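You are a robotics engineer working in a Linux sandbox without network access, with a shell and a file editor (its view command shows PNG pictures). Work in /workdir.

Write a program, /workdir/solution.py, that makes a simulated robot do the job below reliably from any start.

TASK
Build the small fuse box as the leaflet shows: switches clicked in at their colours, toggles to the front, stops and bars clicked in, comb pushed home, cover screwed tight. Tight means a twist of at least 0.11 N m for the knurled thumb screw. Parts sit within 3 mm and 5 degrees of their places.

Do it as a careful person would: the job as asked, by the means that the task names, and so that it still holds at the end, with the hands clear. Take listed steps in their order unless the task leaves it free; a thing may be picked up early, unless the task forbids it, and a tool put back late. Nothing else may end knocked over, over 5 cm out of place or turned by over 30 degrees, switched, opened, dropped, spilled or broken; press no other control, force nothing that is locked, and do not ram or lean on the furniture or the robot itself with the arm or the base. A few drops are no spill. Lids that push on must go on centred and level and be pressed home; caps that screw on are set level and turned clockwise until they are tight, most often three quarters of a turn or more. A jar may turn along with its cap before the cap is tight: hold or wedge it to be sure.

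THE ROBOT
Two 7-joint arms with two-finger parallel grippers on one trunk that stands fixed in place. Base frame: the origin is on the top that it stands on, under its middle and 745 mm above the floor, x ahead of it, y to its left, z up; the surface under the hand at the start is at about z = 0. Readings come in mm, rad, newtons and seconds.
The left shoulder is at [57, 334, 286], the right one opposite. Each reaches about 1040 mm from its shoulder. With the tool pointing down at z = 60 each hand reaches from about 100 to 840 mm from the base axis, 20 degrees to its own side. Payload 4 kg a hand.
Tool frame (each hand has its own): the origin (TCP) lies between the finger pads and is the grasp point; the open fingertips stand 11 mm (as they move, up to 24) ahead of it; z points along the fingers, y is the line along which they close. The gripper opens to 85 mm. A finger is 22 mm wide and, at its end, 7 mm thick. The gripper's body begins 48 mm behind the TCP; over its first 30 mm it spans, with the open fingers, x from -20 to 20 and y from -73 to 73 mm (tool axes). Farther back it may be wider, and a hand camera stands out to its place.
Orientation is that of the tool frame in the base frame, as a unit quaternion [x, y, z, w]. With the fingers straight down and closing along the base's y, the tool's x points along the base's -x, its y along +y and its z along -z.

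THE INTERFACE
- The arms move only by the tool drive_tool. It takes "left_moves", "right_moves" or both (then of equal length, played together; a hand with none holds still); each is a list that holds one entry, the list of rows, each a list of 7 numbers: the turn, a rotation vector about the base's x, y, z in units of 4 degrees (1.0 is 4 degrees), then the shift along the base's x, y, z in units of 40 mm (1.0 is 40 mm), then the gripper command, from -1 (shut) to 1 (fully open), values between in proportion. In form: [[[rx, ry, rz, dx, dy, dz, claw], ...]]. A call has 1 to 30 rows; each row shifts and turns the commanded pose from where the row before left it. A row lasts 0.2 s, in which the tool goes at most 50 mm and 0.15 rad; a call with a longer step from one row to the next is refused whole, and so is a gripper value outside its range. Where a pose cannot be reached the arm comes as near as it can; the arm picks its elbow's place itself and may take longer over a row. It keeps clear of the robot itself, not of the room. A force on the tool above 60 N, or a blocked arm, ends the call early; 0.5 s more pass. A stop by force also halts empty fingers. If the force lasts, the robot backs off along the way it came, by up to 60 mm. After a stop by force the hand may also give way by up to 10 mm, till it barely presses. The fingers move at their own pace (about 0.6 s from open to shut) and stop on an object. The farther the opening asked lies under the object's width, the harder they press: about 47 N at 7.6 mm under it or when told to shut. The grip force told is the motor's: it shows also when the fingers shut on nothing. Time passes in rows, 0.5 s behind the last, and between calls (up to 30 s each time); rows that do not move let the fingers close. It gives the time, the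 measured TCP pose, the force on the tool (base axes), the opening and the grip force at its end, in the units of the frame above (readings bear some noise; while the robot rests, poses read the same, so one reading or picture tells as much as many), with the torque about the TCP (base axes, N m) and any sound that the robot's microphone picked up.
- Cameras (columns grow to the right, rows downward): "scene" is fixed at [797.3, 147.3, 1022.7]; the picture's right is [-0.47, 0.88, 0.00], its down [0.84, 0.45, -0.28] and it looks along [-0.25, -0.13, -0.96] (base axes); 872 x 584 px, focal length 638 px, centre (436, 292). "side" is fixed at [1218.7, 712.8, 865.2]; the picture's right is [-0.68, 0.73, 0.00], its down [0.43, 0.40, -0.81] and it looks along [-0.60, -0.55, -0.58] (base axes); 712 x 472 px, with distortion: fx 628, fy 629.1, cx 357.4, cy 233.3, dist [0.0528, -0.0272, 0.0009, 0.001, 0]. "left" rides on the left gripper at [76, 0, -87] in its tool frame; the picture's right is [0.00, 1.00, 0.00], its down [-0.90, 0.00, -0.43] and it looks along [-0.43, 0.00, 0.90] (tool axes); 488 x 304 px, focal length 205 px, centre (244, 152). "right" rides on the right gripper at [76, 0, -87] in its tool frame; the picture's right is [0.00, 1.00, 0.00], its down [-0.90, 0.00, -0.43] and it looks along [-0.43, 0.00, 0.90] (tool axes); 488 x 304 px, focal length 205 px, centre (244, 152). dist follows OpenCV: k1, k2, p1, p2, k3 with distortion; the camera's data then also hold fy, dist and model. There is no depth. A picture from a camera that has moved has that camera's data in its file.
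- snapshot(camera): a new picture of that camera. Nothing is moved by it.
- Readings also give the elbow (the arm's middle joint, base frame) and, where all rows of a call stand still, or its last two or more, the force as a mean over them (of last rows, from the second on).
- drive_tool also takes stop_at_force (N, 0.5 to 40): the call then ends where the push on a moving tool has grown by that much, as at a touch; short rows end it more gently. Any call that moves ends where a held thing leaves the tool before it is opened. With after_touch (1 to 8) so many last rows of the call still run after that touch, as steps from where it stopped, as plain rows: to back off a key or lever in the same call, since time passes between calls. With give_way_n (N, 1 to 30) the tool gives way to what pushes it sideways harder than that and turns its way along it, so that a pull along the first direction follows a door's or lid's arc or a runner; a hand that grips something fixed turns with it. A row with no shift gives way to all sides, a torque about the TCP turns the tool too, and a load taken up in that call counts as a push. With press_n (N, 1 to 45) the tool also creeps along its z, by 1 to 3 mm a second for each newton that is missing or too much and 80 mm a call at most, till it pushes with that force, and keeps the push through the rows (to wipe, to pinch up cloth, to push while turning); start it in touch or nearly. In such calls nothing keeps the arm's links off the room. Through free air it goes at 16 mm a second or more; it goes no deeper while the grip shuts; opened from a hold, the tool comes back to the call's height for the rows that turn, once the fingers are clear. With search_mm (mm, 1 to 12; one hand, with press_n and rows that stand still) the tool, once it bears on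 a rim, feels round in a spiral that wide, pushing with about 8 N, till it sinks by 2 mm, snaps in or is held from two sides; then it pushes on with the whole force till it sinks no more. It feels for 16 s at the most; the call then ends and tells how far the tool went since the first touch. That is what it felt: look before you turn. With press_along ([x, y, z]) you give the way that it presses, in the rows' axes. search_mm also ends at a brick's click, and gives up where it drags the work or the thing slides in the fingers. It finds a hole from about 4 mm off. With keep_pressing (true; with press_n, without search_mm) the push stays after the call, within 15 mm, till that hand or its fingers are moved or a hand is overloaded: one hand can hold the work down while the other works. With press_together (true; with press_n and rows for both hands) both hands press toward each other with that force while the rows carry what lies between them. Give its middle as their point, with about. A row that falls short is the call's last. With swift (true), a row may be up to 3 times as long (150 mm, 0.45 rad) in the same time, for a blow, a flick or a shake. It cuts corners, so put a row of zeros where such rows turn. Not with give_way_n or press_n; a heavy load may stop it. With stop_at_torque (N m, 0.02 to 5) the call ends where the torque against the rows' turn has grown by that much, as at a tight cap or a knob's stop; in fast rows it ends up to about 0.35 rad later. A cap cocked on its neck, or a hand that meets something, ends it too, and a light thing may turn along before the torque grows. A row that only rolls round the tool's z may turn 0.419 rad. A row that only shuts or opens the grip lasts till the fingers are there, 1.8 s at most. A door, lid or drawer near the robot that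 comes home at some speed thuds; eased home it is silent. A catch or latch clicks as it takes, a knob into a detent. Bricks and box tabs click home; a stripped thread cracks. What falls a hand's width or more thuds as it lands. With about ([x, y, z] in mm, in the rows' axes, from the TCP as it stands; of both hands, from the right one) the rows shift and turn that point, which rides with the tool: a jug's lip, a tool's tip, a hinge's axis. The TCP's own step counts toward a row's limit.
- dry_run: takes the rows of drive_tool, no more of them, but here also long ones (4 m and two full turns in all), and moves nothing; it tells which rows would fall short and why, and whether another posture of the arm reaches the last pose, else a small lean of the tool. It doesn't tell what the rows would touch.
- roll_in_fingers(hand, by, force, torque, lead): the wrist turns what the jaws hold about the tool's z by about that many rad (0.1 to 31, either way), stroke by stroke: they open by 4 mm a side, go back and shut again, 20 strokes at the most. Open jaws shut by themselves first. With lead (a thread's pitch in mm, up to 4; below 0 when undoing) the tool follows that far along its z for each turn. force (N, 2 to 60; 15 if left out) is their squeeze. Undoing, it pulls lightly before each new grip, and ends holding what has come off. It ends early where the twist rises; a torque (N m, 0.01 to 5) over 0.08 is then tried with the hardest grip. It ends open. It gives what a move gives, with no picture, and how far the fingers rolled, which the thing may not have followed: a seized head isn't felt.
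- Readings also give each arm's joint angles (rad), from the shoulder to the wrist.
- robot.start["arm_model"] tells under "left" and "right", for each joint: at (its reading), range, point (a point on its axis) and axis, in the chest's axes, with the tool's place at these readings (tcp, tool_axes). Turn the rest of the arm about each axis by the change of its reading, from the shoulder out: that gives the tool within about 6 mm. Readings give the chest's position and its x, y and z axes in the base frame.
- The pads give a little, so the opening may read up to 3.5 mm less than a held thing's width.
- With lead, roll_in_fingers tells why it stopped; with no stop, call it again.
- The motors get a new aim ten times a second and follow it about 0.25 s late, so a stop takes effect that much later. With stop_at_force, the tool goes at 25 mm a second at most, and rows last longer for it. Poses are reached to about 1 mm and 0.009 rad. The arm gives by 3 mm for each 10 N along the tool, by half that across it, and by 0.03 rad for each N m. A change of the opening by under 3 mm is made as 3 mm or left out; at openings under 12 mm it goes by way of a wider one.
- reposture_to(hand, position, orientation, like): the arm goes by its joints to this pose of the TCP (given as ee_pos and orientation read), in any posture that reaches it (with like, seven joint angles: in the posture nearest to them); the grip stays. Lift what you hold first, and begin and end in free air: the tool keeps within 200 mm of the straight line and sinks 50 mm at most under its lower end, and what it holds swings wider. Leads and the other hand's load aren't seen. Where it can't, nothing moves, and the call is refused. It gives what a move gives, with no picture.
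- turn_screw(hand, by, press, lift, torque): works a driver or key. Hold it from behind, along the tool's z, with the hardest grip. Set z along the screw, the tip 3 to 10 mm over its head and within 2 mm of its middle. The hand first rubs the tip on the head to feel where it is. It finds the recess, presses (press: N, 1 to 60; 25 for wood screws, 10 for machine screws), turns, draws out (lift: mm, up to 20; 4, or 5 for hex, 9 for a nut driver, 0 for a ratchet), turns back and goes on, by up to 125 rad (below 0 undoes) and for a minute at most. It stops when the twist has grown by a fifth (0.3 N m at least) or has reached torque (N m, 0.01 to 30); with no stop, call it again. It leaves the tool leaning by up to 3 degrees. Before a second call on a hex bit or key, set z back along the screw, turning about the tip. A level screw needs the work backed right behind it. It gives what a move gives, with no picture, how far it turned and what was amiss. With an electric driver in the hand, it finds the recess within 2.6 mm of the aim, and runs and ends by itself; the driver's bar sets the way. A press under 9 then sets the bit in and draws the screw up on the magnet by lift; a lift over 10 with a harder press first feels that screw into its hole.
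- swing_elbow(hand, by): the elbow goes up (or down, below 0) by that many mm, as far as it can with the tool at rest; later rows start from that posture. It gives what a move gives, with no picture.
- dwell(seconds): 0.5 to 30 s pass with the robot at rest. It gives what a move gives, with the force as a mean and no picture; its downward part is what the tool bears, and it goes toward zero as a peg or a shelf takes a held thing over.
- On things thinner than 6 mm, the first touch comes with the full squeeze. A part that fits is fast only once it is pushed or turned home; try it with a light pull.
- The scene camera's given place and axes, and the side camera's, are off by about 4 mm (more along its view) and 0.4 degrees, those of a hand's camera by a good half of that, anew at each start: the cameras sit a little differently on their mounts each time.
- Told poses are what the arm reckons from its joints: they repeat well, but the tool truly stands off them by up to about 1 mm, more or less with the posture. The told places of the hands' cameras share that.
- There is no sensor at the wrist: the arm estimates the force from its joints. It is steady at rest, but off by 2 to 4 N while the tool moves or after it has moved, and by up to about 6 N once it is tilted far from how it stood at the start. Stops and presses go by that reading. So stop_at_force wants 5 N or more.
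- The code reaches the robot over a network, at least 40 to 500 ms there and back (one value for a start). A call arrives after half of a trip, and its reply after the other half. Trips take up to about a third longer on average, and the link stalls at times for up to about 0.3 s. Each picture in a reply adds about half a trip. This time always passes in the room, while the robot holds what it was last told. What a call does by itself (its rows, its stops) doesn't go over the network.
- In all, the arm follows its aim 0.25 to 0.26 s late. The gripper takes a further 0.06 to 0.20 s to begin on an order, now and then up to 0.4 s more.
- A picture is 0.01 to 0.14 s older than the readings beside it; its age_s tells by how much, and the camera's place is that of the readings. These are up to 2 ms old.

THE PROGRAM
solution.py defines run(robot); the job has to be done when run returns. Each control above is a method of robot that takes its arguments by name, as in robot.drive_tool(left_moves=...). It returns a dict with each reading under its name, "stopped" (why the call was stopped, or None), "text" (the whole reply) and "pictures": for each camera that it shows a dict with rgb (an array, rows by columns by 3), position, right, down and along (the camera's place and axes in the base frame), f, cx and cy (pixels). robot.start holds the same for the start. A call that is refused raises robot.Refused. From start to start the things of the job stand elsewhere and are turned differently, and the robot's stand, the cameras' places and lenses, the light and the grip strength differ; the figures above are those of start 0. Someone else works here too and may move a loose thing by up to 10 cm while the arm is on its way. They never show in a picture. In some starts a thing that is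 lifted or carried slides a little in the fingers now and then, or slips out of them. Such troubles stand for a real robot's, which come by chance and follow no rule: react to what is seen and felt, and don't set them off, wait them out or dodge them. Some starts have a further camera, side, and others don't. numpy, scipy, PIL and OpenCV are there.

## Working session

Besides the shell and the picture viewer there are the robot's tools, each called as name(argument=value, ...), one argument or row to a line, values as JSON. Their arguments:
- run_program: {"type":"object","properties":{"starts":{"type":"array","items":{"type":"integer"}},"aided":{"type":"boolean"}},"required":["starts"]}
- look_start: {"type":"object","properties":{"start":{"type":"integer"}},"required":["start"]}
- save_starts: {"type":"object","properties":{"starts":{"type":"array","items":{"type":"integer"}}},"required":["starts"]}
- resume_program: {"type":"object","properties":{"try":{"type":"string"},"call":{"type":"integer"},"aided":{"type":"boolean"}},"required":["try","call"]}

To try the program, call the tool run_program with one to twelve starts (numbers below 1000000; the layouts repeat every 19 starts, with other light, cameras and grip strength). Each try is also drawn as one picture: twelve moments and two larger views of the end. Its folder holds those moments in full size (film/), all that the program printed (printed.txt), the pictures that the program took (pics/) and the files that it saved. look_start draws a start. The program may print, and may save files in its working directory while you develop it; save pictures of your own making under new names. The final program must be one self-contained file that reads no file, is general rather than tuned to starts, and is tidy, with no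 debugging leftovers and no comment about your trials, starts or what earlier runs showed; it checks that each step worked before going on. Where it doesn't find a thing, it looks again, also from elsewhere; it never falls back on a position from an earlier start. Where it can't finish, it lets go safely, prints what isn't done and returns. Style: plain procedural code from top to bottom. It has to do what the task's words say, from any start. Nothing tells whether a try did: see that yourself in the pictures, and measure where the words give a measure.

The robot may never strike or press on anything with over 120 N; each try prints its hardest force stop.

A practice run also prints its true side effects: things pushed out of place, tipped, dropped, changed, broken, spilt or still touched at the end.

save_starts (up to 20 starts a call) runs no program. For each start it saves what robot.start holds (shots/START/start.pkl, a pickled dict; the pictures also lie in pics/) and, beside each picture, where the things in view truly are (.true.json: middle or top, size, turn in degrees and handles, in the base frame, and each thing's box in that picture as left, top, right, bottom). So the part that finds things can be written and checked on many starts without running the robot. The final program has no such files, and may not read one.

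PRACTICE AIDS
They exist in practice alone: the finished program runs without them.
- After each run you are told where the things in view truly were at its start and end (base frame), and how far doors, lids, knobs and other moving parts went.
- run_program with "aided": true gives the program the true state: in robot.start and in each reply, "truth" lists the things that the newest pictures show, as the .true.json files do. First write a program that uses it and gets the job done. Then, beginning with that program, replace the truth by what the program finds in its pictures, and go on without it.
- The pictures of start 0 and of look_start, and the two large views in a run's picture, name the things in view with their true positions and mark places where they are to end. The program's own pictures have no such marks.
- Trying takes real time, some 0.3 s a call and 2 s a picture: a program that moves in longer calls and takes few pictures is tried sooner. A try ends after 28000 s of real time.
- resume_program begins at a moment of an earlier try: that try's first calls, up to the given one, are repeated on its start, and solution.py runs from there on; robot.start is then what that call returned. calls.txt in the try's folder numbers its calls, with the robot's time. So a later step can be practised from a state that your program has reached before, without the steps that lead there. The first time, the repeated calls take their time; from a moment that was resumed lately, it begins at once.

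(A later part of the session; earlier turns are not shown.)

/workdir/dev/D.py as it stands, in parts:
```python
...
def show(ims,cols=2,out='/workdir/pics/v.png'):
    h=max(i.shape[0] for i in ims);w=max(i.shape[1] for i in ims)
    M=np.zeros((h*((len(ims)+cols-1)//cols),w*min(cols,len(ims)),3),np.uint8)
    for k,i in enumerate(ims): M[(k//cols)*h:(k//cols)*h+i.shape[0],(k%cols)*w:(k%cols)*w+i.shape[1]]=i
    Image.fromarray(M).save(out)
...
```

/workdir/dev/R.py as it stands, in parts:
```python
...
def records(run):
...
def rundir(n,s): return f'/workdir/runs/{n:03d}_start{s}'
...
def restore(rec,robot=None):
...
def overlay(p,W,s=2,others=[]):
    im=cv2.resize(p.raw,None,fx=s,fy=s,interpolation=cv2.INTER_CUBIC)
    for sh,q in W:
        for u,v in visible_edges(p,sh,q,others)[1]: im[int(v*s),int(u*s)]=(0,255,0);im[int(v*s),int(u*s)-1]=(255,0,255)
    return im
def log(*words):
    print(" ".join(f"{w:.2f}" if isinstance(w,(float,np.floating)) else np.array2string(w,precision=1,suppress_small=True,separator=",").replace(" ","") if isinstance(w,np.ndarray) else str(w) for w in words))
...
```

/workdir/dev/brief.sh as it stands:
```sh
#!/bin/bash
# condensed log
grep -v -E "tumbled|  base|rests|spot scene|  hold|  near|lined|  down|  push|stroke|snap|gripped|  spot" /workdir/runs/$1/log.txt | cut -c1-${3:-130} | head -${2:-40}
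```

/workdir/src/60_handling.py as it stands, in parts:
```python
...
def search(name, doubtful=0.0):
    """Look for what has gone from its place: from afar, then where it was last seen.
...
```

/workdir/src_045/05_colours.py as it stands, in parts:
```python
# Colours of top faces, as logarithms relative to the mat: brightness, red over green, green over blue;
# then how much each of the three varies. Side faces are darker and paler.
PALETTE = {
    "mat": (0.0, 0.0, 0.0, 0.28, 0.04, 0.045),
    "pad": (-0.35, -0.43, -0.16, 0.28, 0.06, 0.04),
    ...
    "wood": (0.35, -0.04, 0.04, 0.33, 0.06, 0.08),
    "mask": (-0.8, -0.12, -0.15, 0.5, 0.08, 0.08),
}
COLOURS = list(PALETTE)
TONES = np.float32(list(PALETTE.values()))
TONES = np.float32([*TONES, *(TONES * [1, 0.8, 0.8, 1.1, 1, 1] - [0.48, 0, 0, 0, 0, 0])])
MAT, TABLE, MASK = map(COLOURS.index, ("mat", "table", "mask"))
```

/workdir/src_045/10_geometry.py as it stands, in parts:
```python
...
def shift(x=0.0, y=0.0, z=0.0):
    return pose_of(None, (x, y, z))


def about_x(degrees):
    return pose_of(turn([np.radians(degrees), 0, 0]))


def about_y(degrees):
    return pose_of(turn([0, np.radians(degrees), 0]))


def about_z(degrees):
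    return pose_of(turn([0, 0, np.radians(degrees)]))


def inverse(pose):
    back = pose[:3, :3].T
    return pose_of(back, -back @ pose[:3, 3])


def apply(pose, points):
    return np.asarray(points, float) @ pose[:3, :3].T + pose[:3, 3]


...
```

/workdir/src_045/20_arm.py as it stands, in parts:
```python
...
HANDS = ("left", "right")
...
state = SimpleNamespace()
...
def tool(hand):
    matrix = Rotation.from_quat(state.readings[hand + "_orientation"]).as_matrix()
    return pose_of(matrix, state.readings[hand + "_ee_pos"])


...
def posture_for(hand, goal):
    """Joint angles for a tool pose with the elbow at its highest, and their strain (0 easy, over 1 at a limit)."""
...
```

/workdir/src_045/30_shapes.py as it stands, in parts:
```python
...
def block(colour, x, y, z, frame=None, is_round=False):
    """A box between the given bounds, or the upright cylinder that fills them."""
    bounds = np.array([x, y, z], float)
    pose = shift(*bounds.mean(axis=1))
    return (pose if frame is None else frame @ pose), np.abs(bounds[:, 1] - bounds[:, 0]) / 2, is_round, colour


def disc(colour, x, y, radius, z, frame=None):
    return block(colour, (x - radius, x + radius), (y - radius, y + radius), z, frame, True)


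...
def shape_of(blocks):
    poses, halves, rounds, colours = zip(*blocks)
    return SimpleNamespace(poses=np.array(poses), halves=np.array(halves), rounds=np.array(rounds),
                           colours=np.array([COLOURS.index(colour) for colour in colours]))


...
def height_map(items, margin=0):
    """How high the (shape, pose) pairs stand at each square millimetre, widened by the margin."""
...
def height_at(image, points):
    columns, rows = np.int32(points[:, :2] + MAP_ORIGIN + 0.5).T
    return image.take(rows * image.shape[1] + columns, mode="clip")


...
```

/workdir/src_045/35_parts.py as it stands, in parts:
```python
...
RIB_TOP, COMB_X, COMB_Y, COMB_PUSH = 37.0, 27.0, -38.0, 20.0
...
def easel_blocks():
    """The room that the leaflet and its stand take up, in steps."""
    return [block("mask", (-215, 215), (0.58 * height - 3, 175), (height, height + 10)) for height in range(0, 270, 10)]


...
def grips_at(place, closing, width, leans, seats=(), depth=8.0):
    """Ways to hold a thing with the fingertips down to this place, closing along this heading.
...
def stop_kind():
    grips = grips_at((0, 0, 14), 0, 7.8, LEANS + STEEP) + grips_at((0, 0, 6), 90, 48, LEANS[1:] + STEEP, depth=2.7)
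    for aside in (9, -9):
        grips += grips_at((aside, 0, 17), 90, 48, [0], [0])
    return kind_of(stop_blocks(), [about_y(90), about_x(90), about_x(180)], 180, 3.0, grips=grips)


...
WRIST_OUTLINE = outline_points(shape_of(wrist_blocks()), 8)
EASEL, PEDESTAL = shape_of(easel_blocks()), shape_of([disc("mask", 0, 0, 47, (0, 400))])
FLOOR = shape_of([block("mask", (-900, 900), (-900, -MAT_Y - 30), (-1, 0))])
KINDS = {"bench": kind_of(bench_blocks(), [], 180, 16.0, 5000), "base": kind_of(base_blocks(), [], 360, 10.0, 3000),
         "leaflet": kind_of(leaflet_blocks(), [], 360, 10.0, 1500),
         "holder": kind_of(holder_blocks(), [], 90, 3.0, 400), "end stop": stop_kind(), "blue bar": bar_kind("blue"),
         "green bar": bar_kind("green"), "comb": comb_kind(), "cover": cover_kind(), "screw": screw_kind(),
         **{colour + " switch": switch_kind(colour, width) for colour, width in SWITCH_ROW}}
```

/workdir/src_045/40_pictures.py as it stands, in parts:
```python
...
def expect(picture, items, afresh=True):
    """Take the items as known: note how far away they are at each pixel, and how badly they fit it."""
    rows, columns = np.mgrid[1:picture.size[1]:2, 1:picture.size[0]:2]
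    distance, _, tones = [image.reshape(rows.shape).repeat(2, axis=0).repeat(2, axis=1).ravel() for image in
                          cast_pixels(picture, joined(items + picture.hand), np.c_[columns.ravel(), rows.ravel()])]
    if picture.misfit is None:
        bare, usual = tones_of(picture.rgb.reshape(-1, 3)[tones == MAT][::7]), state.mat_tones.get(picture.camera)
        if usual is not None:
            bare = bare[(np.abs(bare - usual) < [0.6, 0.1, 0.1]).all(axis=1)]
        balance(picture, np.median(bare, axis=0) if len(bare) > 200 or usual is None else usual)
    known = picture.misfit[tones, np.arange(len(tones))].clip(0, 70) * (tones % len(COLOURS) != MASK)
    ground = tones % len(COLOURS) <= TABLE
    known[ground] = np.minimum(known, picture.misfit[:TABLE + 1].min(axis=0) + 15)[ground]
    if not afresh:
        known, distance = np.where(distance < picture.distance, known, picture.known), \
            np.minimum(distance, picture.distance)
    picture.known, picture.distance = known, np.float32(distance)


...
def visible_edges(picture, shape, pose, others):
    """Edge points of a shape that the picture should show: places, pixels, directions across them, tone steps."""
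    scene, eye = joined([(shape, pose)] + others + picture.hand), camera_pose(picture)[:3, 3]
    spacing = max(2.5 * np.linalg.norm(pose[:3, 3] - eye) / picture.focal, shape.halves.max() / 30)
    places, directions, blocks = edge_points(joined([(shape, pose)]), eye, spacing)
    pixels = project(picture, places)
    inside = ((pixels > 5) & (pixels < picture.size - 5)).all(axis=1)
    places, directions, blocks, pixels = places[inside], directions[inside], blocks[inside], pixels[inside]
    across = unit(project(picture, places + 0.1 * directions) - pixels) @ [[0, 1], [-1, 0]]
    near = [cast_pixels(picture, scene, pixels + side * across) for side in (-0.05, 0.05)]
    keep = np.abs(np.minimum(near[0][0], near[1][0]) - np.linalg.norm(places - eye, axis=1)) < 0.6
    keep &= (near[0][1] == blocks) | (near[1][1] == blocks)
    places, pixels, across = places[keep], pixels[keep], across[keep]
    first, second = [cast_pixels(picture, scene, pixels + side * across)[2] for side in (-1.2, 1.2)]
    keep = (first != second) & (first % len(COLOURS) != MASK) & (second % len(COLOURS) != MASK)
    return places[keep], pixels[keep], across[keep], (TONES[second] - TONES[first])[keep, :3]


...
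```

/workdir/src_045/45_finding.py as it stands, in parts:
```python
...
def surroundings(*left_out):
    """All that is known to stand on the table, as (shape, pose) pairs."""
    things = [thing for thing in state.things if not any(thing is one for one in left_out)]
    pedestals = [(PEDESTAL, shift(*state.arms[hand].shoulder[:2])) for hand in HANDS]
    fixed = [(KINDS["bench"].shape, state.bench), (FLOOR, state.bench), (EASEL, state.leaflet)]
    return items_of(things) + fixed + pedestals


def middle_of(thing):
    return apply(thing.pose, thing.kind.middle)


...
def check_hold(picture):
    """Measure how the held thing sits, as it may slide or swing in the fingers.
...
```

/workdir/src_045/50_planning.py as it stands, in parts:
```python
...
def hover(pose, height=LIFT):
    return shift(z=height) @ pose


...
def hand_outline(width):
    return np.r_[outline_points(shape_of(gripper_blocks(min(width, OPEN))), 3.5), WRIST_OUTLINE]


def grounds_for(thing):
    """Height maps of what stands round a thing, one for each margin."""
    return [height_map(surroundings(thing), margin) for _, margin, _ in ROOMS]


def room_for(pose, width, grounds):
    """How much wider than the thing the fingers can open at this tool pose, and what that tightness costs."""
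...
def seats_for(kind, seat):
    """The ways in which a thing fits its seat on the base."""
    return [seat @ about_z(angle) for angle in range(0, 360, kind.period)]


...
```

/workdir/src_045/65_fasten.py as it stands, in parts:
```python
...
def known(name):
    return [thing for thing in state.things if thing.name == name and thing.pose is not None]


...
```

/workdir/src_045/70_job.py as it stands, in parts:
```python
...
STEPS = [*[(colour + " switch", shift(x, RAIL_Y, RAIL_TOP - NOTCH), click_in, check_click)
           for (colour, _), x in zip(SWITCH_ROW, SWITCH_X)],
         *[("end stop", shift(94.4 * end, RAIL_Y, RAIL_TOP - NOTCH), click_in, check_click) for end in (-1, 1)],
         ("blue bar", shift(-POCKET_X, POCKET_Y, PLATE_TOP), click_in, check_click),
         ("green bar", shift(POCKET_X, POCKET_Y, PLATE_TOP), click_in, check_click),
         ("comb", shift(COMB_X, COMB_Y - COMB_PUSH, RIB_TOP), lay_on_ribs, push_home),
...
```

```bash
cd /workdir; echo == 107; dev/brief.sh 046_start107 500 135 | awk -F'[][ ]' '$2>=397' | grep -v "askew\|face grips\|TEST\|thud'\] $" | head -130
```

```text
== 107
[397 766]   sits [0.1,0.1,-0.] 0.34 share 0.78
[397 766] ===== end stop cpu 55.71 MB 195
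[397 766] plan left cost 3.50 grip 7.80 False tool [775.9,226.4,164.9] -134.97 lean 20.00
[400 777] plan left cost 3.01 grip 7.80 False tool [774.,226.7,164.9] -134.99 lean 20.00
[411 799] put down at [729.,228.,26.] 134.80 z row [0.,-0.,1.] tool z [21.8,21.7,-84.6]
[418 818] plan left cost 0.42 grip 48 True tool [723.2,233.8,162.5] -45.20 lean 0.08
[423 826] plan left cost 0.01 grip 48 True tool [722.9,234.1,162.5] -44.96 lean 0.08
[441 856] put down at [591.,206.,26.] -0.20 z row [-0.,0.,1.] tool z [-0.,0.,-90.]
[446 873] plan left cost 0.03 grip 48 True tool [575.8,205.6,162.5] -0.20 lean 0.08
[450 877] plan left cost 0.03 grip 48 True tool [583.5,206.8,162.5] -0.15 lean 0.08
[468 905] put down at [591.,206.,26.] -45.20 z row [-0.,0.,1.] tool z [-0.,0.,-90.]
[475 925] plan left cost 0.01 grip 48 True tool [585.5,213.1,162.5] -45.20 lean 0.08
[479 928] plan left cost 0.00 grip 48 True tool [585.2,213.9,162.5] -45.15 lean 0.08
[494 953] put down at [591.,206.,26.] 179.80 z row [0.,-0.,1.] tool z [-0.,0.,-90.]
[502 977]   gone end stop 0.06 -0.49 1.00
[502 977] survey: missing ['holder', 'holder']
[502 977] plan left cost 0.90 grip 48 True tool [584.1,207.4,162.5] 0.08 lean 0.08
[507 989] plan left cost 0.01 grip 48 True tool [582.8,207.3,162.5] -0.24 lean 0.08
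[523 1015] put down at [591.,206.,26.] -45.20 z row [-0.,0.,1.] tool z [-0.,0.,-90.]
[530 1035] plan left cost 0.04 grip 48 True tool [579.1,217.8,162.5] -45.20 lean 0.08
[533 1038] plan left cost 0.03 grip 48 True tool [584.6,213.4,162.5] -45.61 lean 0.08
[549 1062] put down at [591.,206.,26.] 134.80 z row [0.,-0.,1.] tool z [-0.,0.,-90.]
[556 1082] plan left cost 0.03 grip 48 True tool [579.4,217.1,162.5] -45.20 lean 0.08
[560 1086] plan left cost 0.03 grip 48 True tool [585.1,212.6,162.5] -45.92 lean 0.08
[575 1112] DROPPED end stop [398.9,83.3,166.8] kit [99.3,-15.6,155.7] ['thud']
[581 1122] survey: missing ['holder', 'holder']
[581 1122] plan left cost 0.90 grip 48 True tool [-20.6,-12.9,158.5] -87.79 lean 0.08
[581 1122] REFUSED 0.00 1.00
[582 1130] REFUSED 0.50 1.00
[583 1133] REFUSED 0.75 1.00
[584 1135] REFUSED 0.88 1.00
[585 1137] REFUSED 0.94 1.00
[585 1137]   STRAIGHT WAY
[586 1137]   * drive_tool None [] out of reach
[587 1141] REFUSED 0.00 1.00
[587 1141] REFUSED 0.00 0.50
[587 1141] REFUSED 0.00 0.25
[587 1141] REFUSED 0.00 0.12
[587 1141] REFUSED 0.00 0.06
[587 1141]   STRAIGHT WAY
[588 1141]   * drive_tool None [] out of reach
[588 1144] REFUSED 0.00 1.00
[589 1146] REFUSED 0.50 1.00
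[589 1146] REFUSED 0.50 0.75
[589 1146] REFUSED 0.50 0.62
[589 1146] REFUSED 0.50 0.56
[589 1146]   STRAIGHT WAY
[591 1150]   * drive_tool None [] out of reach
[592 1151]   * drive_tool None [] out of reach
[593 1152]   * drive_tool None [] out of reach
[593 1153] REFUSED 0.00 1.00
[593 1153] REFUSED 0.00 0.50
[593 1153] REFUSED 0.00 0.25
[594 1156] REFUSED 0.12 0.25
[595 1158] REFUSED 0.19 0.25
[595 1158]   STRAIGHT WAY
[596 1158]   * drive_tool None [] out of reach
[597 1159]   * drive_tool None [] out of reach
[598 1160]   * drive_tool None [] out of reach
[599 1162]   * drive_tool None [] out of reach
[599 1163] inspect [-20.3,-21.9,22.] ['end stop'] 0
[600 1164] REFUSED 0.00 1.00
[600 1164] REFUSED 0.00 0.50
[600 1164] REFUSED 0.00 0.25
[600 1164] REFUSED 0.00 0.12
[600 1164] REFUSED 0.00 0.06
[600 1164]   STRAIGHT WAY
[601 1164]   * drive_tool None [] out of reach
[601 1167] REFUSED 0.00 1.00
[601 1167] REFUSED 0.00 0.50
[602 1170] REFUSED 0.25 0.50
[603 1171] REFUSED 0.38 0.50
[603 1171] REFUSED 0.38 0.44
[603 1171]   STRAIGHT WAY
[608 1177] REFUSED 0.00 1.00
[608 1177] REFUSED 0.00 0.50
[608 1177] REFUSED 0.00 0.25
[608 1177] REFUSED 0.00 0.12
[608 1177] REFUSED 0.00 0.06
[608 1177]   STRAIGHT WAY
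[609 1177]   * drive_tool None [] out of reach
[610 1183]   * drive_tool None [] out of reach
[611 1184]   * drive_tool None [] out of reach
[612 1185]   * drive_tool None [] out of reach
[612 1186] inspect [-20.3,-21.9,22.] ['end stop'] 1
[612 1186] no plan 0
[617 1198] survey: missing ['end stop', 'holder', 'holder']
[618 1202] REFUSED 0.00 1.00
[619 1210] REFUSED 0.50 1.00
[620 1214] REFUSED 0.75 1.00
[621 1218] REFUSED 0.88 1.00
[622 1220] REFUSED 0.94 1.00
[622 1220]   STRAIGHT WAY
[624 1222]   * drive_tool None [] out of reach
[625 1224]   * drive_tool None [] out of reach
[626 1225]   * drive_tool None [] out of reach
[626 1226] REFUSED 0.00 1.00
[626 1226] REFUSED 0.00 0.50
[626 1226] REFUSED 0.00 0.25
[626 1226] REFUSED 0.00 0.12
[626 1226] REFUSED 0.00 0.06
[626 1226]   STRAIGHT WAY
[627 1226]   * drive_tool None [] out of reach
[627 1230] REFUSED 0.00 1.00
[627 1230] REFUSED 0.00 0.50
[627 1230] REFUSED 0.00 0.25
[627 1230] REFUSED 0.00 0.12
[627 1230] REFUSED 0.00 0.06
[627 1230]   STRAIGHT WAY
[628 1230]   * drive_tool None [] out of reach
[628 1233] inspect [-20.3,-21.9,22.] ['end stop'] 0
[641 1261] inspect [400.1,143.3,8.9] ['end stop'] 3
[641 1261] plan right cost 10.31 grip 28.50 False tool [396.5,148.9,153.4] -49.56 lean 15.41
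[645 1276] plan right cost 9.83 grip 28.50 False tool [396.6,148.9,153.2] -49.70 lean 16.15
[658 1300] put down at [661.,208.,33.] 179.80 z row [0.,1.,0.] tool z [63.6,-0.2,-63.6]
[670 1335] survey: missing ['holder', 'holder']
[670 1335] plan left cost 5.15 grip 7.80 False tool [662.3,230.8,165.2] -90.20 lean 45.00
[673 1345] plan left cost 4.26 grip 7.80 False tool [660.9,231.,165.2] -89.74 lean 45.00
[684 1366] put down at [661.,208.,26.] -0.20 z row [-0.,0.,1.] tool z [-0.2,-63.6,-63.6]
[691 1395] plan left cost 0.47 grip 48 True tool [652.2,209.3,162.5] -0.20 lean 0.08
[696 1402] plan left cost 0.01 grip 48 True tool [652.3,210.6,162.5] 0.24 lean 0.08
[710 1426] DROPPED end stop [621.,162.9,149.3] kit [15.7,-236.3,138.6] ['thud']
[716 1437] survey: missing ['holder', 'holder']
[716 1437] plan right cost 5.15 grip 48 False tool [602.6,185.1,147.1] -5.37 lean 52.00
[720 1457] plan right cost 4.26 grip 48 False tool [601.,183.4,147.1] -5.53 lean 52.00
[732 1479] put down at [591.,206.,26.] 89.80 z row [0.,0.,1.] tool z [0.2,55.4,-70.9]
[737 1495] DROPPED end stop [597.1,235.3,142.7] kit [86.3,-265.1,132.1] ['thud']
[743 1511] survey: missing ['holder', 'holder']
[743 1511] plan left cost 5.55 grip 48 False tool [553.3,269.9,148.9] -85.41 lean 38.00
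[764 1556] inspect [554.1,259.,12.9] ['end stop'] 3
```

```bash
cd /workdir; awk -F'[][ ]' '$2>=423 && $2<=575' runs/046_start107/log.txt | grep -v "rests\|  spot\|plan\|tumbled" | cut -c1-140; echo; echo == 101;  awk -F'[][ ]' '$2>=421 && $2<=640' runs/046_start101/log.txt | grep -v "rests\|  spot\|tumbled\|near\|  base" | cut -c1-140
```

```text
[429 836]   near [0.1,0.2,-0.1] 0.13 share 0.92 wide 64
[434 844]   gripped 47.90 F [1.5,2.,3.6] err [-0.3,-0.1,0.8]
[436 847]   hold [-0.1,-0.5,0.2] [0.,-0.1,-0.] share 1.05 firm 0.88 px 0.04  w 47.90
[441 856]   hold [-6.8,0.,-0.5] [0.,0.7,-0.] share 0.81 firm 0.29 px 9.05 SLID w 47.90
[441 856] put down at [591.,206.,26.] -0.20 z row [-0.,0.,1.] tool z [-0.,0.,-90.]
[456 886]   near [-0.2,-0.1,-0.1] 0.27 share 0.86 wide 64
[461 894]   gripped 47.90 F [1.,2.5,1.1] err [-0.2,0.5,0.3]
[463 898]   hold [-0.2,-0.7,0.5] [0.,-2.,-0.] share 0.90 firm 0.51 px 0.96  w 47.90
[468 905]   hold [-0.,0.,-0.] [-0.,-0.,-0.] share 0.26 firm 0.09 px 0.07  w 47.90
[468 905] put down at [591.,206.,26.] -45.20 z row [-0.,0.,1.] tool z [-0.,0.,-90.]
[484 937]   near [0.1,0.3,-0.1] 0.07 share 0.92 wide 64
[487 942]   gripped 47.90 F [0.9,3.2,0.7] err [0.1,0.2,0.2]
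[489 946]   hold [-0.1,-0.6,0.1] [0.,-1.7,-0.] share 0.93 firm 0.68 px 0.94  w 47.90
[494 953]   hold [-7.1,-0.,-0.6] [-0.,0.9,0.] share 0.74 firm 0.32 px 9.45 SLID w 47.90
[494 953] put down at [591.,206.,26.] 179.80 z row [0.,-0.,1.] tool z [-0.,0.,-90.]
[502 977]   base [0.2,0.4,0.5] [0.1,0.1,0.] share 0.82
[502 977]   gone end stop 0.06 -0.49 1.00
[502 977] survey: missing ['holder', 'holder']
[511 997]   near [-0.2,-0.,-0.1] 0.15 share 0.96 wide 64
[516 1005]   gripped 47.90 F [0.2,2.3,0.9] err [0.1,0.6,-0.2]
[518 1008]   hold [-0.8,-1.,1.8] [0.,-1.2,-0.] share 1.00 firm 0.63 px 0.55  w 47.90
[523 1015]   hold [-7.5,-0.,-0.9] [-0.,1.2,0.] share 0.70 firm 0.24 px 9.98 SLID w 47.90
[523 1015] put down at [591.,206.,26.] -45.20 z row [-0.,0.,1.] tool z [-0.,0.,-90.]
[537 1045]   near [-0.1,0.5,-0.1] 0.41 share 0.94 wide 64
[542 1053]   gripped 47.90 F [0.8,2.6,1.6] err [0.6,0.3,0.8]
[544 1056]   hold [-0.1,-0.6,0.2] [0.,-0.1,-0.] share 1.06 firm 0.89 px 0.04  w 47.90
[549 1062]   hold [-7.,0.,-0.6] [0.,0.8,-0.] share 0.74 firm 0.31 px 9.30 SLID w 47.90
[549 1062] put down at [591.,206.,26.] 134.80 z row [0.,-0.,1.] tool z [-0.,0.,-90.]
[564 1094]   near [-0.3,0.1,-0.] 0.03 share 0.92 wide 64
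[569 1102]   gripped 47.90 F [0.3,2.,1.9] err [0.4,-0.3,0.6]
[571 1105]   hold [0.,0.,0.5] [-0.,-0.1,0.] share 0.91 firm 0.74 px 0.41  w 47.90
[572 1108]   TEST DROP end stop
[575 1110]   * drive_tool None ['thud'] 
[575 1112] DROPPED end stop [398.9,83.3,166.8] kit [99.3,-15.6,155.7] ['thud']

== 101
[421 653]   sits [0.,0.1,-0.] 0.07 share 0.80
[421 653] ===== end stop cpu 56.33 MB 223
[421 653]   face grips 2664 319 31.07
[421 653]   face grips 2664 258 31.53
[421 653] plan left cost 31.07 grip 7.80 False tool [739.9,248.6,160.6] 45.55 lean 0.08
[426 673]   face grips 2664 319 30.57
[426 673]   face grips 2664 258 31.25
[426 673] plan left cost 30.57 grip 7.80 False tool [739.6,248.6,160.6] 45.11 lean 0.08
[437 700]   gripped 8.00 F [0.,1.4,1.5] err [0.5,-0.4,0.2]
[439 702]   hold [-0.,0.5,0.] [-0.,-0.,0.1] share 1.01 firm 0.84 px 0.01  w 8.00
[439 702] put down at [706.,177.,26.] 134.87 z row [0.,-0.,1.] tool z [-0.,0.,-90.]
[446 719]   face grips 2664 345 30.27
[446 719] plan left cost 30.27 grip 7.80 False tool [701.5,170.5,160.6] 44.87 lean 0.08
[450 727]   face grips 2664 345 30.25
[450 727] plan left cost 30.25 grip 7.80 False tool [701.5,170.2,160.6] 45.27 lean 0.08
[461 746]   gripped 8.00 F [1.7,0.,1.5] err [0.1,0.2,0.]
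[463 749]   hold [-0.,0.6,-0.] [0.,-0.,0.] share 1.14 firm 0.97 px 0.05  w 8.00
[463 749] put down at [706.,177.,26.] 134.87 z row [0.,-0.,1.] tool z [-0.,0.,-90.]
[468 763]   face grips 2664 348 30.25
[468 763] plan left cost 30.25 grip 7.80 False tool [701.1,171.2,160.6] 44.87 lean 0.08
[472 772]   face grips 2664 347 30.24
[472 772] plan left cost 30.24 grip 7.80 False tool [700.9,171.2,160.6] 45.26 lean 0.08
[481 789]   gripped 8.00 F [1.7,1.1,0.1] err [0.5,-0.,0.]
[483 792]   hold [0.,0.6,0.1] [0.,-0.,0.1] share 1.14 firm 0.97 px 0.06  w 8.00
[483 792] put down at [706.,177.,26.] 134.87 z row [0.,-0.,1.] tool z [-0.,0.,-90.]
[489 807]   face grips 2664 348 30.25
[489 807] plan left cost 30.25 grip 7.80 False tool [700.8,170.7,160.6] 44.87 lean 0.08
[493 815]   face grips 2664 346 30.24
[493 815] plan left cost 30.24 grip 7.80 False tool [701.1,170.9,160.6] 45.71 lean 0.08
[502 832]   gripped 8.00 F [1.6,1.5,3.7] err [0.7,-0.6,-0.1]
[504 835]   hold [-0.,0.4,0.] [0.,-0.,0.] share 1.08 firm 0.91 px 0.01  w 8.00
[504 835] put down at [706.,177.,26.] 134.87 z row [0.,-0.,1.] tool z [-0.,0.,-90.]
[510 850]   face grips 2664 347 30.24
[510 850] plan left cost 30.24 grip 7.80 False tool [700.6,171.6,160.6] 44.87 lean 0.08
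[514 858]   face grips 2664 345 30.25
[514 858] plan left cost 30.25 grip 7.80 False tool [701.1,171.9,160.6] 44.64 lean 0.08
[523 875]   gripped 8.00 F [2.5,0.5,1.] err [-0.7,-0.,0.]
[525 878]   hold [-0.,0.3,0.] [0.,-0.,0.] share 1.12 firm 0.95 px 0.03  w 8.00
[525 878] put down at [706.,177.,26.] 134.87 z row [0.,-0.,1.] tool z [-0.,0.,-90.]
[531 893]   face grips 2664 348 30.25
[531 893] plan left cost 30.25 grip 7.80 False tool [701.,171.4,160.6] 44.87 lean 0.08
[535 901]   face grips 2664 347 30.25
[535 901] plan left cost 30.25 grip 7.80 False tool [702.,171.7,160.6] 45.23 lean 0.08
[546 920]   gripped 8.00 F [2.2,0.4,1.3] err [-0.3,0.1,1.]
[548 923]   hold [0.,0.4,0.1] [-0.,-0.,0.] share 1.09 firm 0.92 px 0.11  w 8.00
[548 923] put down at [706.,177.,26.] 134.87 z row [0.,-0.,1.] tool z [-0.,0.,-90.]
[554 937]   face grips 2664 348 30.25
[554 937] plan left cost 30.25 grip 7.80 False tool [700.4,171.4,160.6] 44.87 lean 0.08
[558 945]   face grips 2664 347 30.24
[558 945] plan left cost 30.24 grip 7.80 False tool [700.7,171.5,160.6] 44.76 lean 0.08
[566 962]   gripped 8.00 F [0.8,0.1,2.] err [0.2,-0.2,0.4]
[568 964]   hold [0.,0.6,0.] [0.,-0.,0.] share 1.10 firm 0.93 px 0.05  w 8.00
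[568 964] put down at [706.,177.,26.] 134.87 z row [0.,-0.,1.] tool z [-0.,0.,-90.]
[572 978]   face grips 2664 346 30.25
[572 978] plan left cost 30.25 grip 7.80 False tool [701.1,171.2,160.6] 44.87 lean 0.08
[576 986]   face grips 2664 345 30.24
[576 986] plan left cost 30.24 grip 7.80 False tool [701.,171.2,160.6] 44.56 lean 0.08
[583 1002]   gripped 8.00 F [1.5,0.,1.8] err [-0.6,0.3,0.5]
[585 1005]   hold [-0.1,0.8,-0.1] [0.,-0.,0.1] share 1.10 firm 0.93 px 0.15  w 8.00
[585 1005] put down at [706.,177.,26.] 134.87 z row [0.,-0.,1.] tool z [-0.,0.,-90.]
[591 1020]   face grips 2664 346 30.25
[591 1020] plan left cost 30.25 grip 7.80 False tool [701.2,170.8,160.6] 44.87 lean 0.08
[595 1028]   face grips 2664 348 30.24
[595 1028] plan left cost 30.24 grip 7.80 False tool [700.9,171.2,160.6] 44.81 lean 0.08
[604 1045]   gripped 8.00 F [3.1,0.8,4.9] err [-0.6,0.6,-0.1]
[606 1048]   hold [-0.1,0.6,-0.1] [0.,-0.,0.1] share 1.07 firm 0.90 px 0.16  w 8.00
[606 1048] put down at [706.,177.,26.] 134.87 z row [0.,-0.,1.] tool z [-0.,0.,-90.]
[611 1063]   face grips 2664 348 30.26
[611 1063] plan left cost 30.26 grip 7.80 False tool [701.1,171.6,160.6] 44.87 lean 0.08
[615 1071]   face grips 2664 345 30.25
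[615 1071] plan left cost 30.25 grip 7.80 False tool [701.1,171.4,160.6] 44.70 lean 0.08
[625 1090]   gripped 8.00 F [1.4,0.3,1.7] err [-0.6,0.3,-0.1]
[627 1093]   hold [0.,0.8,0.1] [-0.,-0.,0.1] share 1.17 firm 1.00 px 0.07  w 8.00
[627 1093] put down at [706.,177.,26.] 134.87 z row [0.,-0.,1.] tool z [-0.,0.,-90.]
[633 1108]   face grips 2664 346 30.25
[633 1108] plan left cost 30.25 grip 7.80 False tool [701.3,170.6,160.6] 44.87 lean 0.08
[635 1116]   face grips 2664 345 30.24
[635 1116] plan left cost 30.24 grip 7.80 False tool [701.6,171.,160.6] 45.34 lean 0.08
```

```bash
cd /workdir/dev; cat R.py; cat > t45.py <<'EOF'
from R import *
import L
L.log=lambda *a:None
recs=records(rundir(46,101))
r=[r for r in recs if r['call']<=426][-1];p=restore(r)
print([(t.name,None if t.pose is None else middle_of(t).round()) for t in state.things])
t=[t for t in state.things if t.name=='end stop'][0]
seat=STEPS[8][1];g=grounds_for(t)
for way in seats_for(t.kind,seat):
  for grip in t.kind.grips:
    if grip.seats:
        pose=state.base.pose@way@grip.pose
        out=[]
        for w in (48,54):
            pts=apply(pose,hand_outline(w));c=pts[:,2]-height_at(g[-1],pts);k=c.argmin()
            out.append((round(c[k],1),apply(inverse(state.base.pose),pts[k]).round(1)))
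        print(grip.pose[:3,3].round(),[round(max(posture_for(h,q)[1] for q in (pose,hover(pose))),2) for h in HANDS],out)
r=[r for r in records(rundir(46,107)) if r['call']<=441][-1];p=restore(r)
t=state.held
a=overlay(p,[(t.kind.shape,tool(t.hand)@t.taken)],3,surroundings())
b=overlay(p,[(t.kind.shape,tool(t.hand)@shift(-7,0,-0.5)@t.taken)],3,surroundings())
c=overlay(p,[],3,surroundings())
show([x[400:912,450:1020] for x in (c,a,b)],3)
EOF
python t45.py
```

```text
"""offline replay from dump.pkl"""
from D import *
import time
def records(run):
    out=[]
    with open(run+'/dump.pkl','rb') as f:
        while True:
            try: out.append(pickle.load(f))
            except EOFError: break
    if 'leaflet' not in out[-1]:
        if not os.path.exists(run+'/leaflet.pkl'):
            sc=[r for r in out if r['camera']=='scene'];p=restore(sc[0]);state.mount['scene']=out[-1]['mount']['scene'];state.bench=out[-1]['bench']
            pickle.dump(find_leaflet(p),open(run+'/leaflet.pkl','wb'))
        q=pickle.load(open(run+'/leaflet.pkl','rb'))
        for r in out: r['leaflet']=q
    return out
def rundir(n,s): return f'/workdir/runs/{n:03d}_start{s}'
_kinds={}
def restore(rec,robot=None):
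    if robot is None: robot=SimpleNamespace(start=pickle.load(open('/workdir/shots/0/start.pkl','rb')))
    take_over(robot)
    state.readings.update(rec['readings']); state.calls=rec['call']
    state.leads=[]
    state.mount,state.mat_tones,state.bench,state.lens=dict(rec['mount']),dict(rec['mat_tones']),rec['bench'],rec['lens']
    state.width,state.aim,state.built=dict(rec['width']),dict(rec['aim']),list(rec['built'])
    state.things=[SimpleNamespace(**{'former':[],**t},kind=KINDS[t['name']],views=[]) for t in rec['things']];state.base=state.things[0]
    for t in state.things:
        if hasattr(t,'grip') and not hasattr(t.grip,'cost'): t.grip.cost=0
    state.held=([t for t,h in zip(state.things,rec['held']) if h]+[None])[0]
    key=len(rec['built'])
    if key:
        if key not in _kinds: _kinds[key]=built_kind(KINDS['base'].blocks+[(seat@p,*r) for n,seat in rec['built'] for p,*r in KINDS[n].blocks])
        state.base.kind=_kinds[key]
    state.leaflet=rec.get('leaflet')
    data=dict(rec['data'],rgb=cv2.imdecode(rec['jpg'],1))
    p=picture_of(data,rec['camera']);p.raw=data['rgb'];return p
def at(recs,call): return [r for r in recs if r['call']<=call][-1]
def overlay(p,W,s=2,others=[]):
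    im=cv2.resize(p.raw,None,fx=s,fy=s,interpolation=cv2.INTER_CUBIC)
    for sh,q in W:
        for u,v in visible_edges(p,sh,q,others)[1]: im[int(v*s),int(u*s)]=(0,255,0);im[int(v*s),int(u*s)-1]=(255,0,255)
    return im
def log(*words):
    print(" ".join(f"{w:.2f}" if isinstance(w,(float,np.floating)) else np.array2string(w,precision=1,suppress_small=True,separator=",").replace(" ","") if isinstance(w,np.ndarray) else str(w) for w in words))
import L; L.log=log
[('base', array([469.,  18.,  60.])), ('end stop', array([751., 260.,  26.])), ('end stop', array([781., 230.,  26.])), ('blue bar', array([720.,  50.,  16.])), ('green bar', array([796., 150.,  20.])), ('comb', array([ 324., -319.,   16.])), ('cover', array([ 251., -182.,   43.])), ('screw', array([ 444., -207.,   22.])), ('screw', array([ 416., -260.,   22.])), ('holder', array([ 405., -245.,   15.])), ('holder', None)]
[ 9.  0. 39.] [np.float64(0.0), np.float64(0.0)] [(np.float64(-27.1), array([-79.9,  36. ,  41. ])), (np.float64(-26.0), array([-79.9,  35.5,  42.1]))]
[ 9.  0. 39.] [np.float64(0.67), np.float64(0.0)] [(np.float64(-27.1), array([-79.9,  36. ,  41. ])), (np.float64(-26.0), array([-79.9,  35.5,  42.1]))]
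[-9.  0. 39.] [np.float64(0.0), np.float64(0.0)] [(np.float64(-0.0), array([-83.4,  28.6,  90. ])), (np.float64(10.0), array([-89.4, -37.6,  78.1]))]
[-9.  0. 39.] [np.float64(0.69), np.float64(0.0)] [(np.float64(-0.0), array([-83.4,  28.6,  90. ])), (np.float64(10.0), array([-89.4, -37.6,  78.1]))]
[ 9.  0. 39.] [np.float64(0.69), np.float64(0.0)] [(np.float64(-0.0), array([-83.4,  28.6,  90. ])), (np.float64(10.0), array([-89.4, -37.6,  78.1]))]
[ 9.  0. 39.] [np.float64(0.0), np.float64(0.0)] [(np.float64(-0.0), array([-83.4,  28.6,  90. ])), (np.float64(10.0), array([-89.4, -37.6,  78.1]))]
[-9.  0. 39.] [np.float64(0.67), np.float64(0.0)] [(np.float64(-27.1), array([-79.9,  36. ,  41. ])), (np.float64(-26.0), array([-79.9,  35.5,  42.1]))]
[-9.  0. 39.] [np.float64(0.0), np.float64(0.0)] [(np.float64(-27.1), array([-79.9,  36. ,  41. ])), (np.float64(-26.0), array([-79.9,  35.5,  42.1]))]
```

```bash
cd /workdir/dev; cat > t46.py <<'EOF'
# share of random base poses at which each seating grip passes the room test
from R import *
import L,sys
recs=records(rundir(46,101));restore(recs[20])
rng=np.random.default_rng(0);blocks=list(KINDS['base'].blocks)
for name,seat,*_ in STEPS:
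    kind=KINDS[name];shape=shape_of(blocks);res=[]
    grips=[(way,g) for way in seats_for(kind,seat)[:2] for g in kind.grips if g.seats and g.pose[2,2]<-0.99]
    for k in range(40):
        base=shift(450+rng.random(),rng.random(),11+rng.normal()*0.4)@about_z(rng.random()*360 if k%2 else 45*k/2+rng.normal()*0.3)@about_x(rng.normal()*0.15)@about_y(rng.normal()*0.15)
        g=[height_map([(shape,base)])]*3
        res.append([room_for(base@way@grip.pose,grip.width,g)[1]<9 for way,grip in grips])
    res=np.array(res);print(name,'any',res.any(axis=1).mean(),res.mean(axis=0).round(2),flush=True)
    if name=='comb': seat=shift(y=COMB_PUSH)@seat
    blocks+=[(seat@p,*r) for p,*r in kind.blocks]
EOF
python t46.py
```

```text
red switch any 1.0 [1. 1.]
dark switch any 1.0 [1. 1.]
orange switch any 1.0 [0. 0. 1. 1. 0. 0.]
yellow switch any 1.0 [0. 0. 1. 1. 0. 0.]
yellow switch any 1.0 [0. 0. 1. 1. 0. 0.]
orange switch any 1.0 [0. 0. 1. 1. 0. 0.]
purple switch any 1.0 [0. 0. 1. 1. 0. 0.]
purple switch any 1.0 [0. 0. 1. 1. 0. 0.]
end stop any 0.975 [0.   0.   0.98 0.98 0.98 0.98 0.   0.  ]
end stop any 0.95 [0.95 0.95 0.   0.   0.   0.   0.95 0.95]
blue bar any 1.0 [1. 1. 1. 1.]
green bar any 1.0 [1. 1. 1. 1.]
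comb any 1.0 [1. 1.]
cover any 1.0 [1.]
screw any 0.0 [0. 0. 0. 0.]
screw any 0.0 [0. 0. 0. 0.]
```

View /workdir/pics/v.png

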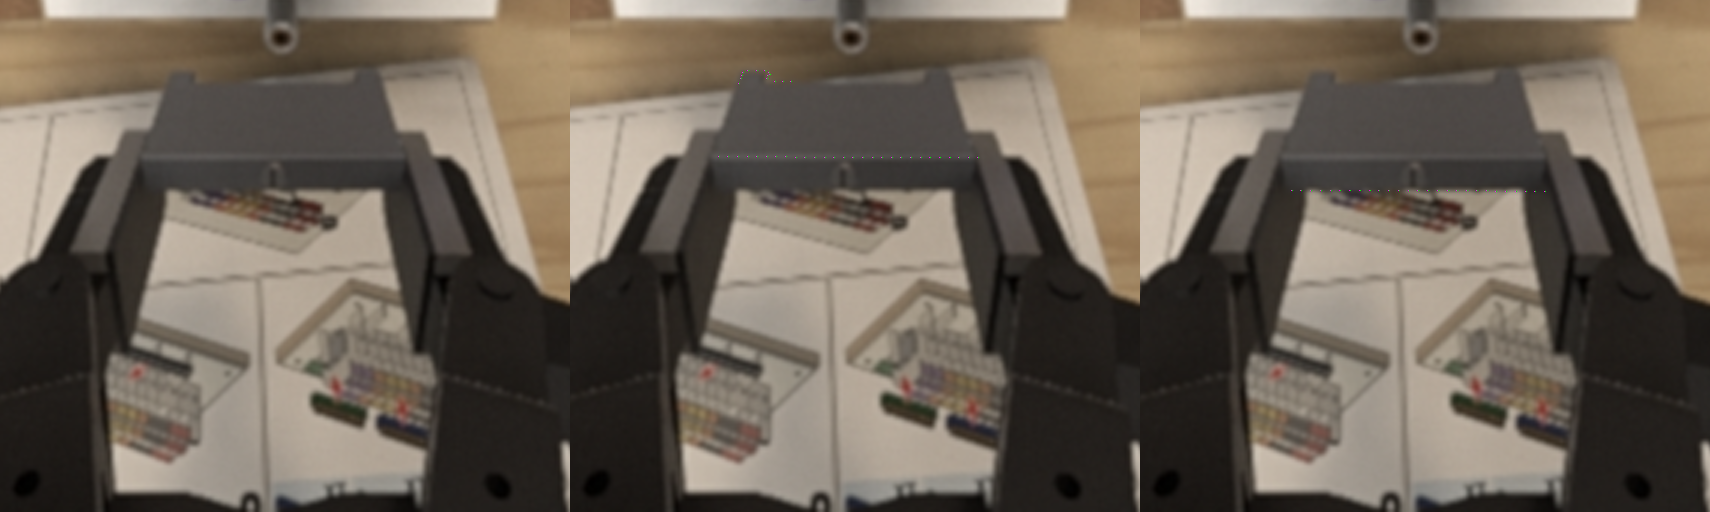

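```bash
cd /workdir; python - <<'EOF'
def sub(f,a,b,n=1):
    s=open('src/'+f).read()
    assert s.count(a)==n,(f,a,s.count(a))
    open('src/'+f,'w').write(s.replace(a,b))
sub('05_colours.py','''    "mask": (-0.8, -0.12, -0.15, 0.5, 0.08, 0.08),
''','''    "mask": (-0.8, -0.12, -0.15, 0.5, 0.08, 0.08),
    "backdrop": (0.5, -0.12, -0.12, 0.5, 0.08, 0.08),
''')
sub('05_colours.py','''MAT, TABLE, MASK = map(COLOURS.index, ("mat", "table", "mask"))''','''MAT, TABLE, MASK, BACKDROP = map(COLOURS.index, ("mat", "table", "mask", "backdrop"))''')
sub('05_colours.py','''Side faces are darker and paler.
''','''Side faces are darker and paler.
# What is masked isn't looked at; a backdrop may have any colour.
''')
sub('35_parts.py','''    return [block("mask", (-215, 215), (0.58 * height - 3, 175), (height, height + 10)) for height in range(0, 270, 10)]
''','''    heights = [*range(0, 60, 4), *range(60, 271, 15)]
    return [block("backdrop", (-215, 215), (0.58 * low + 1, 175), (low, high)) for low, high in zip(heights, heights[1:])]
''')
sub('35_parts.py','''disc("mask", 0, 0, 47, (0, 400))''','''disc("backdrop", 0, 0, 47, (0, 400))''')
sub('35_parts.py','''FLOOR = shape_of([block("mask", ''','''FLOOR = shape_of([block("backdrop", ''')
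sub('35_parts.py','''grips_at((aside, 0, 17), 90, 48, [0], [0])''','''grips_at((aside, 0, 18.5), 90, 48, [0], [0])''')
sub('40_pictures.py','''    known = picture.misfit[tones, np.arange(len(tones))].clip(0, 70) * (tones % len(COLOURS) != MASK)
    ground = tones % len(COLOURS) <= TABLE
''','''    known, colours = picture.misfit[tones, np.arange(len(tones))].clip(0, 70), tones % len(COLOURS)
    known[colours == MASK], known[colours == BACKDROP], ground = 0, 15, colours <= TABLE
''')
sub('40_pictures.py','''    keep = (first != second) & (first % len(COLOURS) != MASK) & (second % len(COLOURS) != MASK)
    return places[keep], pixels[keep], across[keep], (TONES[second] - TONES[first])[keep, :3]
''','''    sides = np.array([first, second]) % len(COLOURS)
    keep = (first != second) & (sides != MASK).all(axis=0)
    steps = (TONES[second] - TONES[first])[:, :3] * (sides != BACKDROP).all(axis=0)[:, None]
    return places[keep], pixels[keep], across[keep], steps[keep]
''')
EOF
python build.py; cat dev/L.py | head -20; cat dev/D.py | head -30; cd dev; python t46.py | grep stop; cat > t47.py <<'EOF'
# check_hold again on stored pictures
from R import *
import L,re,sys
for run,s in eval(sys.argv[1]):
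    d=rundir(run,s);recs={r['call']:r for r in records(d)}
    for m in re.finditer(r'\[(\d+) \d+\]   hold (.*)',open(d+'/log.txt').read()):
        old=float(re.search(r'firm (\S+)',m[2])[1])
        if old>float(sys.argv[2]) or int(m[1]) not in recs: continue
        p=restore(recs[int(m[1])])
        if not state.held: continue
        out=[];L.log=lambda *a:out.append(a)
        ok=check_hold(p);a=out[-1]
        print(s,m[1],state.held.name[:9],'old',old,'SLID'*('SLID' in m[2]),'| new',ok,a[1].round(1),f'share {a[4]:.2f} firm {a[6]:.2f} px {a[8]:.1f}',flush=True)
EOF
python t47.py "[(46,107),(46,101),(46,98),(46,96),(46,104),(46,113)]" 0.55
```

```text
2214 lines
"""loads all src files into one namespace, with dev helpers"""
import glob,os,pickle,sys,json
for _f in sorted(glob.glob('/workdir/src/*.py')):
    exec(compile(open(_f).read(),_f,'exec'),globals())
np.set_printoptions(precision=2, suppress=True, linewidth=170)
def hp(yaw,tilt=0,p=(0,0,0),roll=0): return shift(*p)@about_z(yaw)@about_y(-tilt)@about_x(roll)@POINT_DOWN
def brief(h, tag=''):
    S=state.readings
    extra = [l[:200] for l in S['text'].split('\n') if not l.startswith(('left', 'right', 'chest', 'clock', 'truth'))]
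    print(tag, f't={S["clock"]}', tool(h)[:3,3], 'err',tool(h)[:3,3]-state.aim[h][:3,3], 'F', force(h), 'T', S[h+'_ft_torque'], 'w', S[h+'_grip_width'], S[h+'_finger_force'], extra)
def dlook(h,target,dist,yaw,tilt,safe=170,roll=0):
    R=hp(yaw,tilt,roll=roll)
    p=np.array(target)-dist*R[:3,:3]@[-0.25,0,0.968]-R[:3,:3]@[76,0,-87]
    T=placed(R,p); a=state.aim[h]
    move(h,raised(a,max(safe,a[2,3])),raised(T,max(safe,p[2])),T)
    e=tool(h)[:3,3]-p
    print('look',h,p.round(),'err',e,np.degrees(turn_vector(tool(h)@inverse(T))))
    return command('snapshot',camera=h)
def tr(*names):
    for t in state.readings.get('truth') or []:
"""offline helpers"""
from L import *
from PIL import Image
def loadpic(f):
    f=f.replace('.png','')
    c=json.load(open(f+'.json'));c={k:(np.array(v) if isinstance(v,list) else v) for k,v in c.items()}
    c['rgb']=np.array(Image.open(f+'.png').convert('RGB'));c['file']=f;return c
def proj0(c,P):
    d=np.asarray(P)-c['position'];z=d@c['along']
    return np.stack([c['cx']+c['f']*(d@c['right'])/z,c['cy']+c['f']*(d@c['down'])/z],-1)
def ortho(c,T,ext,s=4,grid=10,gamma=1):
    """plane z=0 of frame T, ext=(x0,x1,y0,y1); image x right, y up"""
    xs=np.arange(ext[0],ext[1],1/s);ys=np.arange(ext[3],ext[2],-1/s)
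    X,Y=np.meshgrid(xs,ys);uv=proj0(c,apply(T,np.stack([X,Y,0*X],-1))).astype(np.float32)-0.5
    im=cv2.remap(c['rgb'],uv[...,0],uv[...,1],cv2.INTER_CUBIC)
    im=(255*(im/255.)**gamma).astype(np.uint8)
    for x in range(int(np.ceil(ext[0]/grid))*grid,int(ext[1]),grid):
        u=int(round((x-ext[0])*s));im[::4,min(u,im.shape[1]-1)]=(0,255,255) if x%(5*grid) else (255,0,255)
        if x%(2*grid)==0: cv2.putText(im,str(x),(u+1,10),0,0.35,(255,0,0),1)
    for y in range(int(np.ceil(ext[2]/grid))*grid,int(ext[3]),grid):
        v=int(round((ext[3]-y)*s));im[min(v,im.shape[0]-1),::4]=(0,255,255) if y%(5*grid) else (255,0,255)
        if y%(2*grid)==0: cv2.putText(im,str(y),(0,v-1),0,0.35,(255,0,0),1)
    return im
def show(ims,cols=2,out='/workdir/pics/v.png'):
    h=max(i.shape[0] for i in ims);w=max(i.shape[1] for i in ims)
    M=np.zeros((h*((len(ims)+cols-1)//cols),w*min(cols,len(ims)),3),np.uint8)
    for k,i in enumerate(ims): M[(k//cols)*h:(k//cols)*h+i.shape[0],(k%cols)*w:(k%cols)*w+i.shape[1]]=i
    Image.fromarray(M).save(out)
def pics(run,cam): return sorted(glob.glob(glob.glob(f'/workdir/runs/{run:03d}_*')[0]+f'/pics/*_{cam}.png'))
end stop any 1.0 [0. 0. 1. 1. 1. 1. 0. 0.]
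end stop any 1.0 [1. 1. 0. 0. 0. 0. 1. 1.]
107 87 dark swit old 0.3 SLID | new True [ 1.  -0.7  2.9] share 0.63 firm 0.30 px 3.2
107 200 yellow sw old 0.52  | new True [-0.1 -0.5  0.1] share 0.68 firm 0.51 px 0.1
107 237 orange sw old 0.49  | new True [-0.3 -1.2 -0. ] share 0.68 firm 0.51 px 0.4
107 297 purple sw old 0.55  | new True [-0.  -0.8  0.3] share 0.71 firm 0.54 px 0.2
107 372 end stop old 0.38  | new True [-1.5 -0.7  4.9] share 0.74 firm 0.38 px 2.0
107 385 end stop old 0.41  | new True [-1.5 -0.6  4.8] share 0.73 firm 0.41 px 1.7
107 441 end stop old 0.29 SLID | new True [-1.  -0.8  2.1] share 0.73 firm 0.51 px 0.2
107 463 end stop old 0.51  | new True [-0.2 -0.7  0.5] share 0.90 firm 0.52 px 1.0
107 468 end stop old 0.09  | new True [-0.8 -0.3 -0.3] share 0.56 firm 0.30 px 2.2
107 494 end stop old 0.32 SLID | new True [-0.1 -0.2  0. ] share 0.67 firm 0.50 px 0.1
107 523 end stop old 0.24 SLID | new True [-0.3 -0.4 -0.2] share 0.60 firm 0.38 px 1.5
107 549 end stop old 0.31 SLID | new True [ 0.  -0.3  0.1] share 0.69 firm 0.52 px 0.1
107 658 end stop old 0.17  | new False [-3.2  0.   9.7] share 0.88 firm 0.51 px 8.6
107 684 end stop old 0.51  | new True [-0.1  0.1 -0.1] share 0.68 firm 0.51 px 0.2
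107 808 end stop old 0.11  | new True [-1.8 -0.3  0.5] share 0.66 firm 0.28 px 2.7
107 832 end stop old 0.26 SLID | new True [ 0.1 -0.2  0.3] share 0.71 firm 0.54 px 0.3
107 861 end stop old 0.3 SLID | new True [-1.3 -0.5  2. ] share 0.66 firm 0.47 px 0.3
107 927 end stop old 0.49  | new True [-1.9 -0.1  2.5] share 0.86 firm 0.49 px 2.4
107 1213 end stop old 0.51  | new True [-2.2 -0.4  6.2] share 0.91 firm 0.41 px 2.3
107 1623 end stop old 0.36  | new True [-1.7 -0.2  5.4] share 0.70 firm 0.36 px 0.8
107 1722 end stop old 0.33 SLID | new True [ 0.  -0.6  0.1] share 0.77 firm 0.60 px 0.1
107 1752 end stop old 0.26 SLID | new True [ 0.1 -0.5  0.2] share 0.70 firm 0.50 px 0.6
107 1781 end stop old 0.3 SLID | new True [-0.1 -0.4 -0.2] share 0.66 firm 0.49 px 0.2
107 1807 end stop old 0.3 SLID | new True [ 0.  -0.5  0.1] share 0.69 firm 0.52 px 0.1
101 2023 screw old 0.52  | new True [ 0.1 -0.2  0.1] share 0.69 firm 0.52 px 0.2
98 320 yellow sw old 0.53  | new True [ 0.4 -0.   0.5] share 0.68 firm 0.51 px 1.0
98 360 orange sw old 0.53  | new True [ 0.5 -0.5  0.6] share 0.67 firm 0.50 px 1.1
98 509 purple sw old 0.5  | new True [ 0.6 -0.1  0.5] share 0.67 firm 0.50 px 1.1
98 544 purple sw old 0.33 SLID | new True [ 0.6 -0.3  4.9] share 0.63 firm 0.30 px 4.1
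98 577 end stop old 0.24 SLID | new False [ 0.8 -0.3  4. ] share 0.69 firm 0.24 px 4.3
98 714 end stop old 0.55  | new True [ 1.  -0.3 -0.7] share 0.93 firm 0.63 px 0.7
98 1005 cover old 0.48  | new True [ 0.9 -0.   0.7] share 0.70 firm 0.43 px 3.5
98 1010 cover old 0.42  | new True [ 2.2 -0.3  1.3] share 0.77 firm 0.34 px 2.8
98 1253 screw old 0.5  | new True [-0.1 -0.  -0.2] share 0.96 firm 0.79 px 0.4
96 87 dark swit old 0.23 SLID | new True [-0.  -0.6 13.1] share 0.87 firm 0.23 px 9.2
96 92 dark swit old 0.23 SLID | new True [-0.7  0.6 13.1] share 0.89 firm 0.21 px 8.2
96 126 orange sw old 0.23 SLID | new True [ 0.9  0.2 13.9] share 0.85 firm 0.24 px 10.8
96 131 orange sw old 0.29 SLID | new True [ 0.7  0.2 14.6] share 0.82 firm 0.28 px 11.1
96 243 orange sw old 0.48 SLID | new True [ 0.7 -0.4  4.1] share 0.87 firm 0.48 px 3.2
96 248 orange sw old 0.35  | new True [-0.9  0.4  4.9] share 0.76 firm 0.32 px 2.0
96 906 screw old 0.29 SLID | new True [0.1 0.3 0.2] share 0.87 firm 0.70 px 0.3
104 336 orange sw old 0.18 SLID | new False [-0.1  0.2 -0.1] share 0.44 firm 0.27 px 0.2
```

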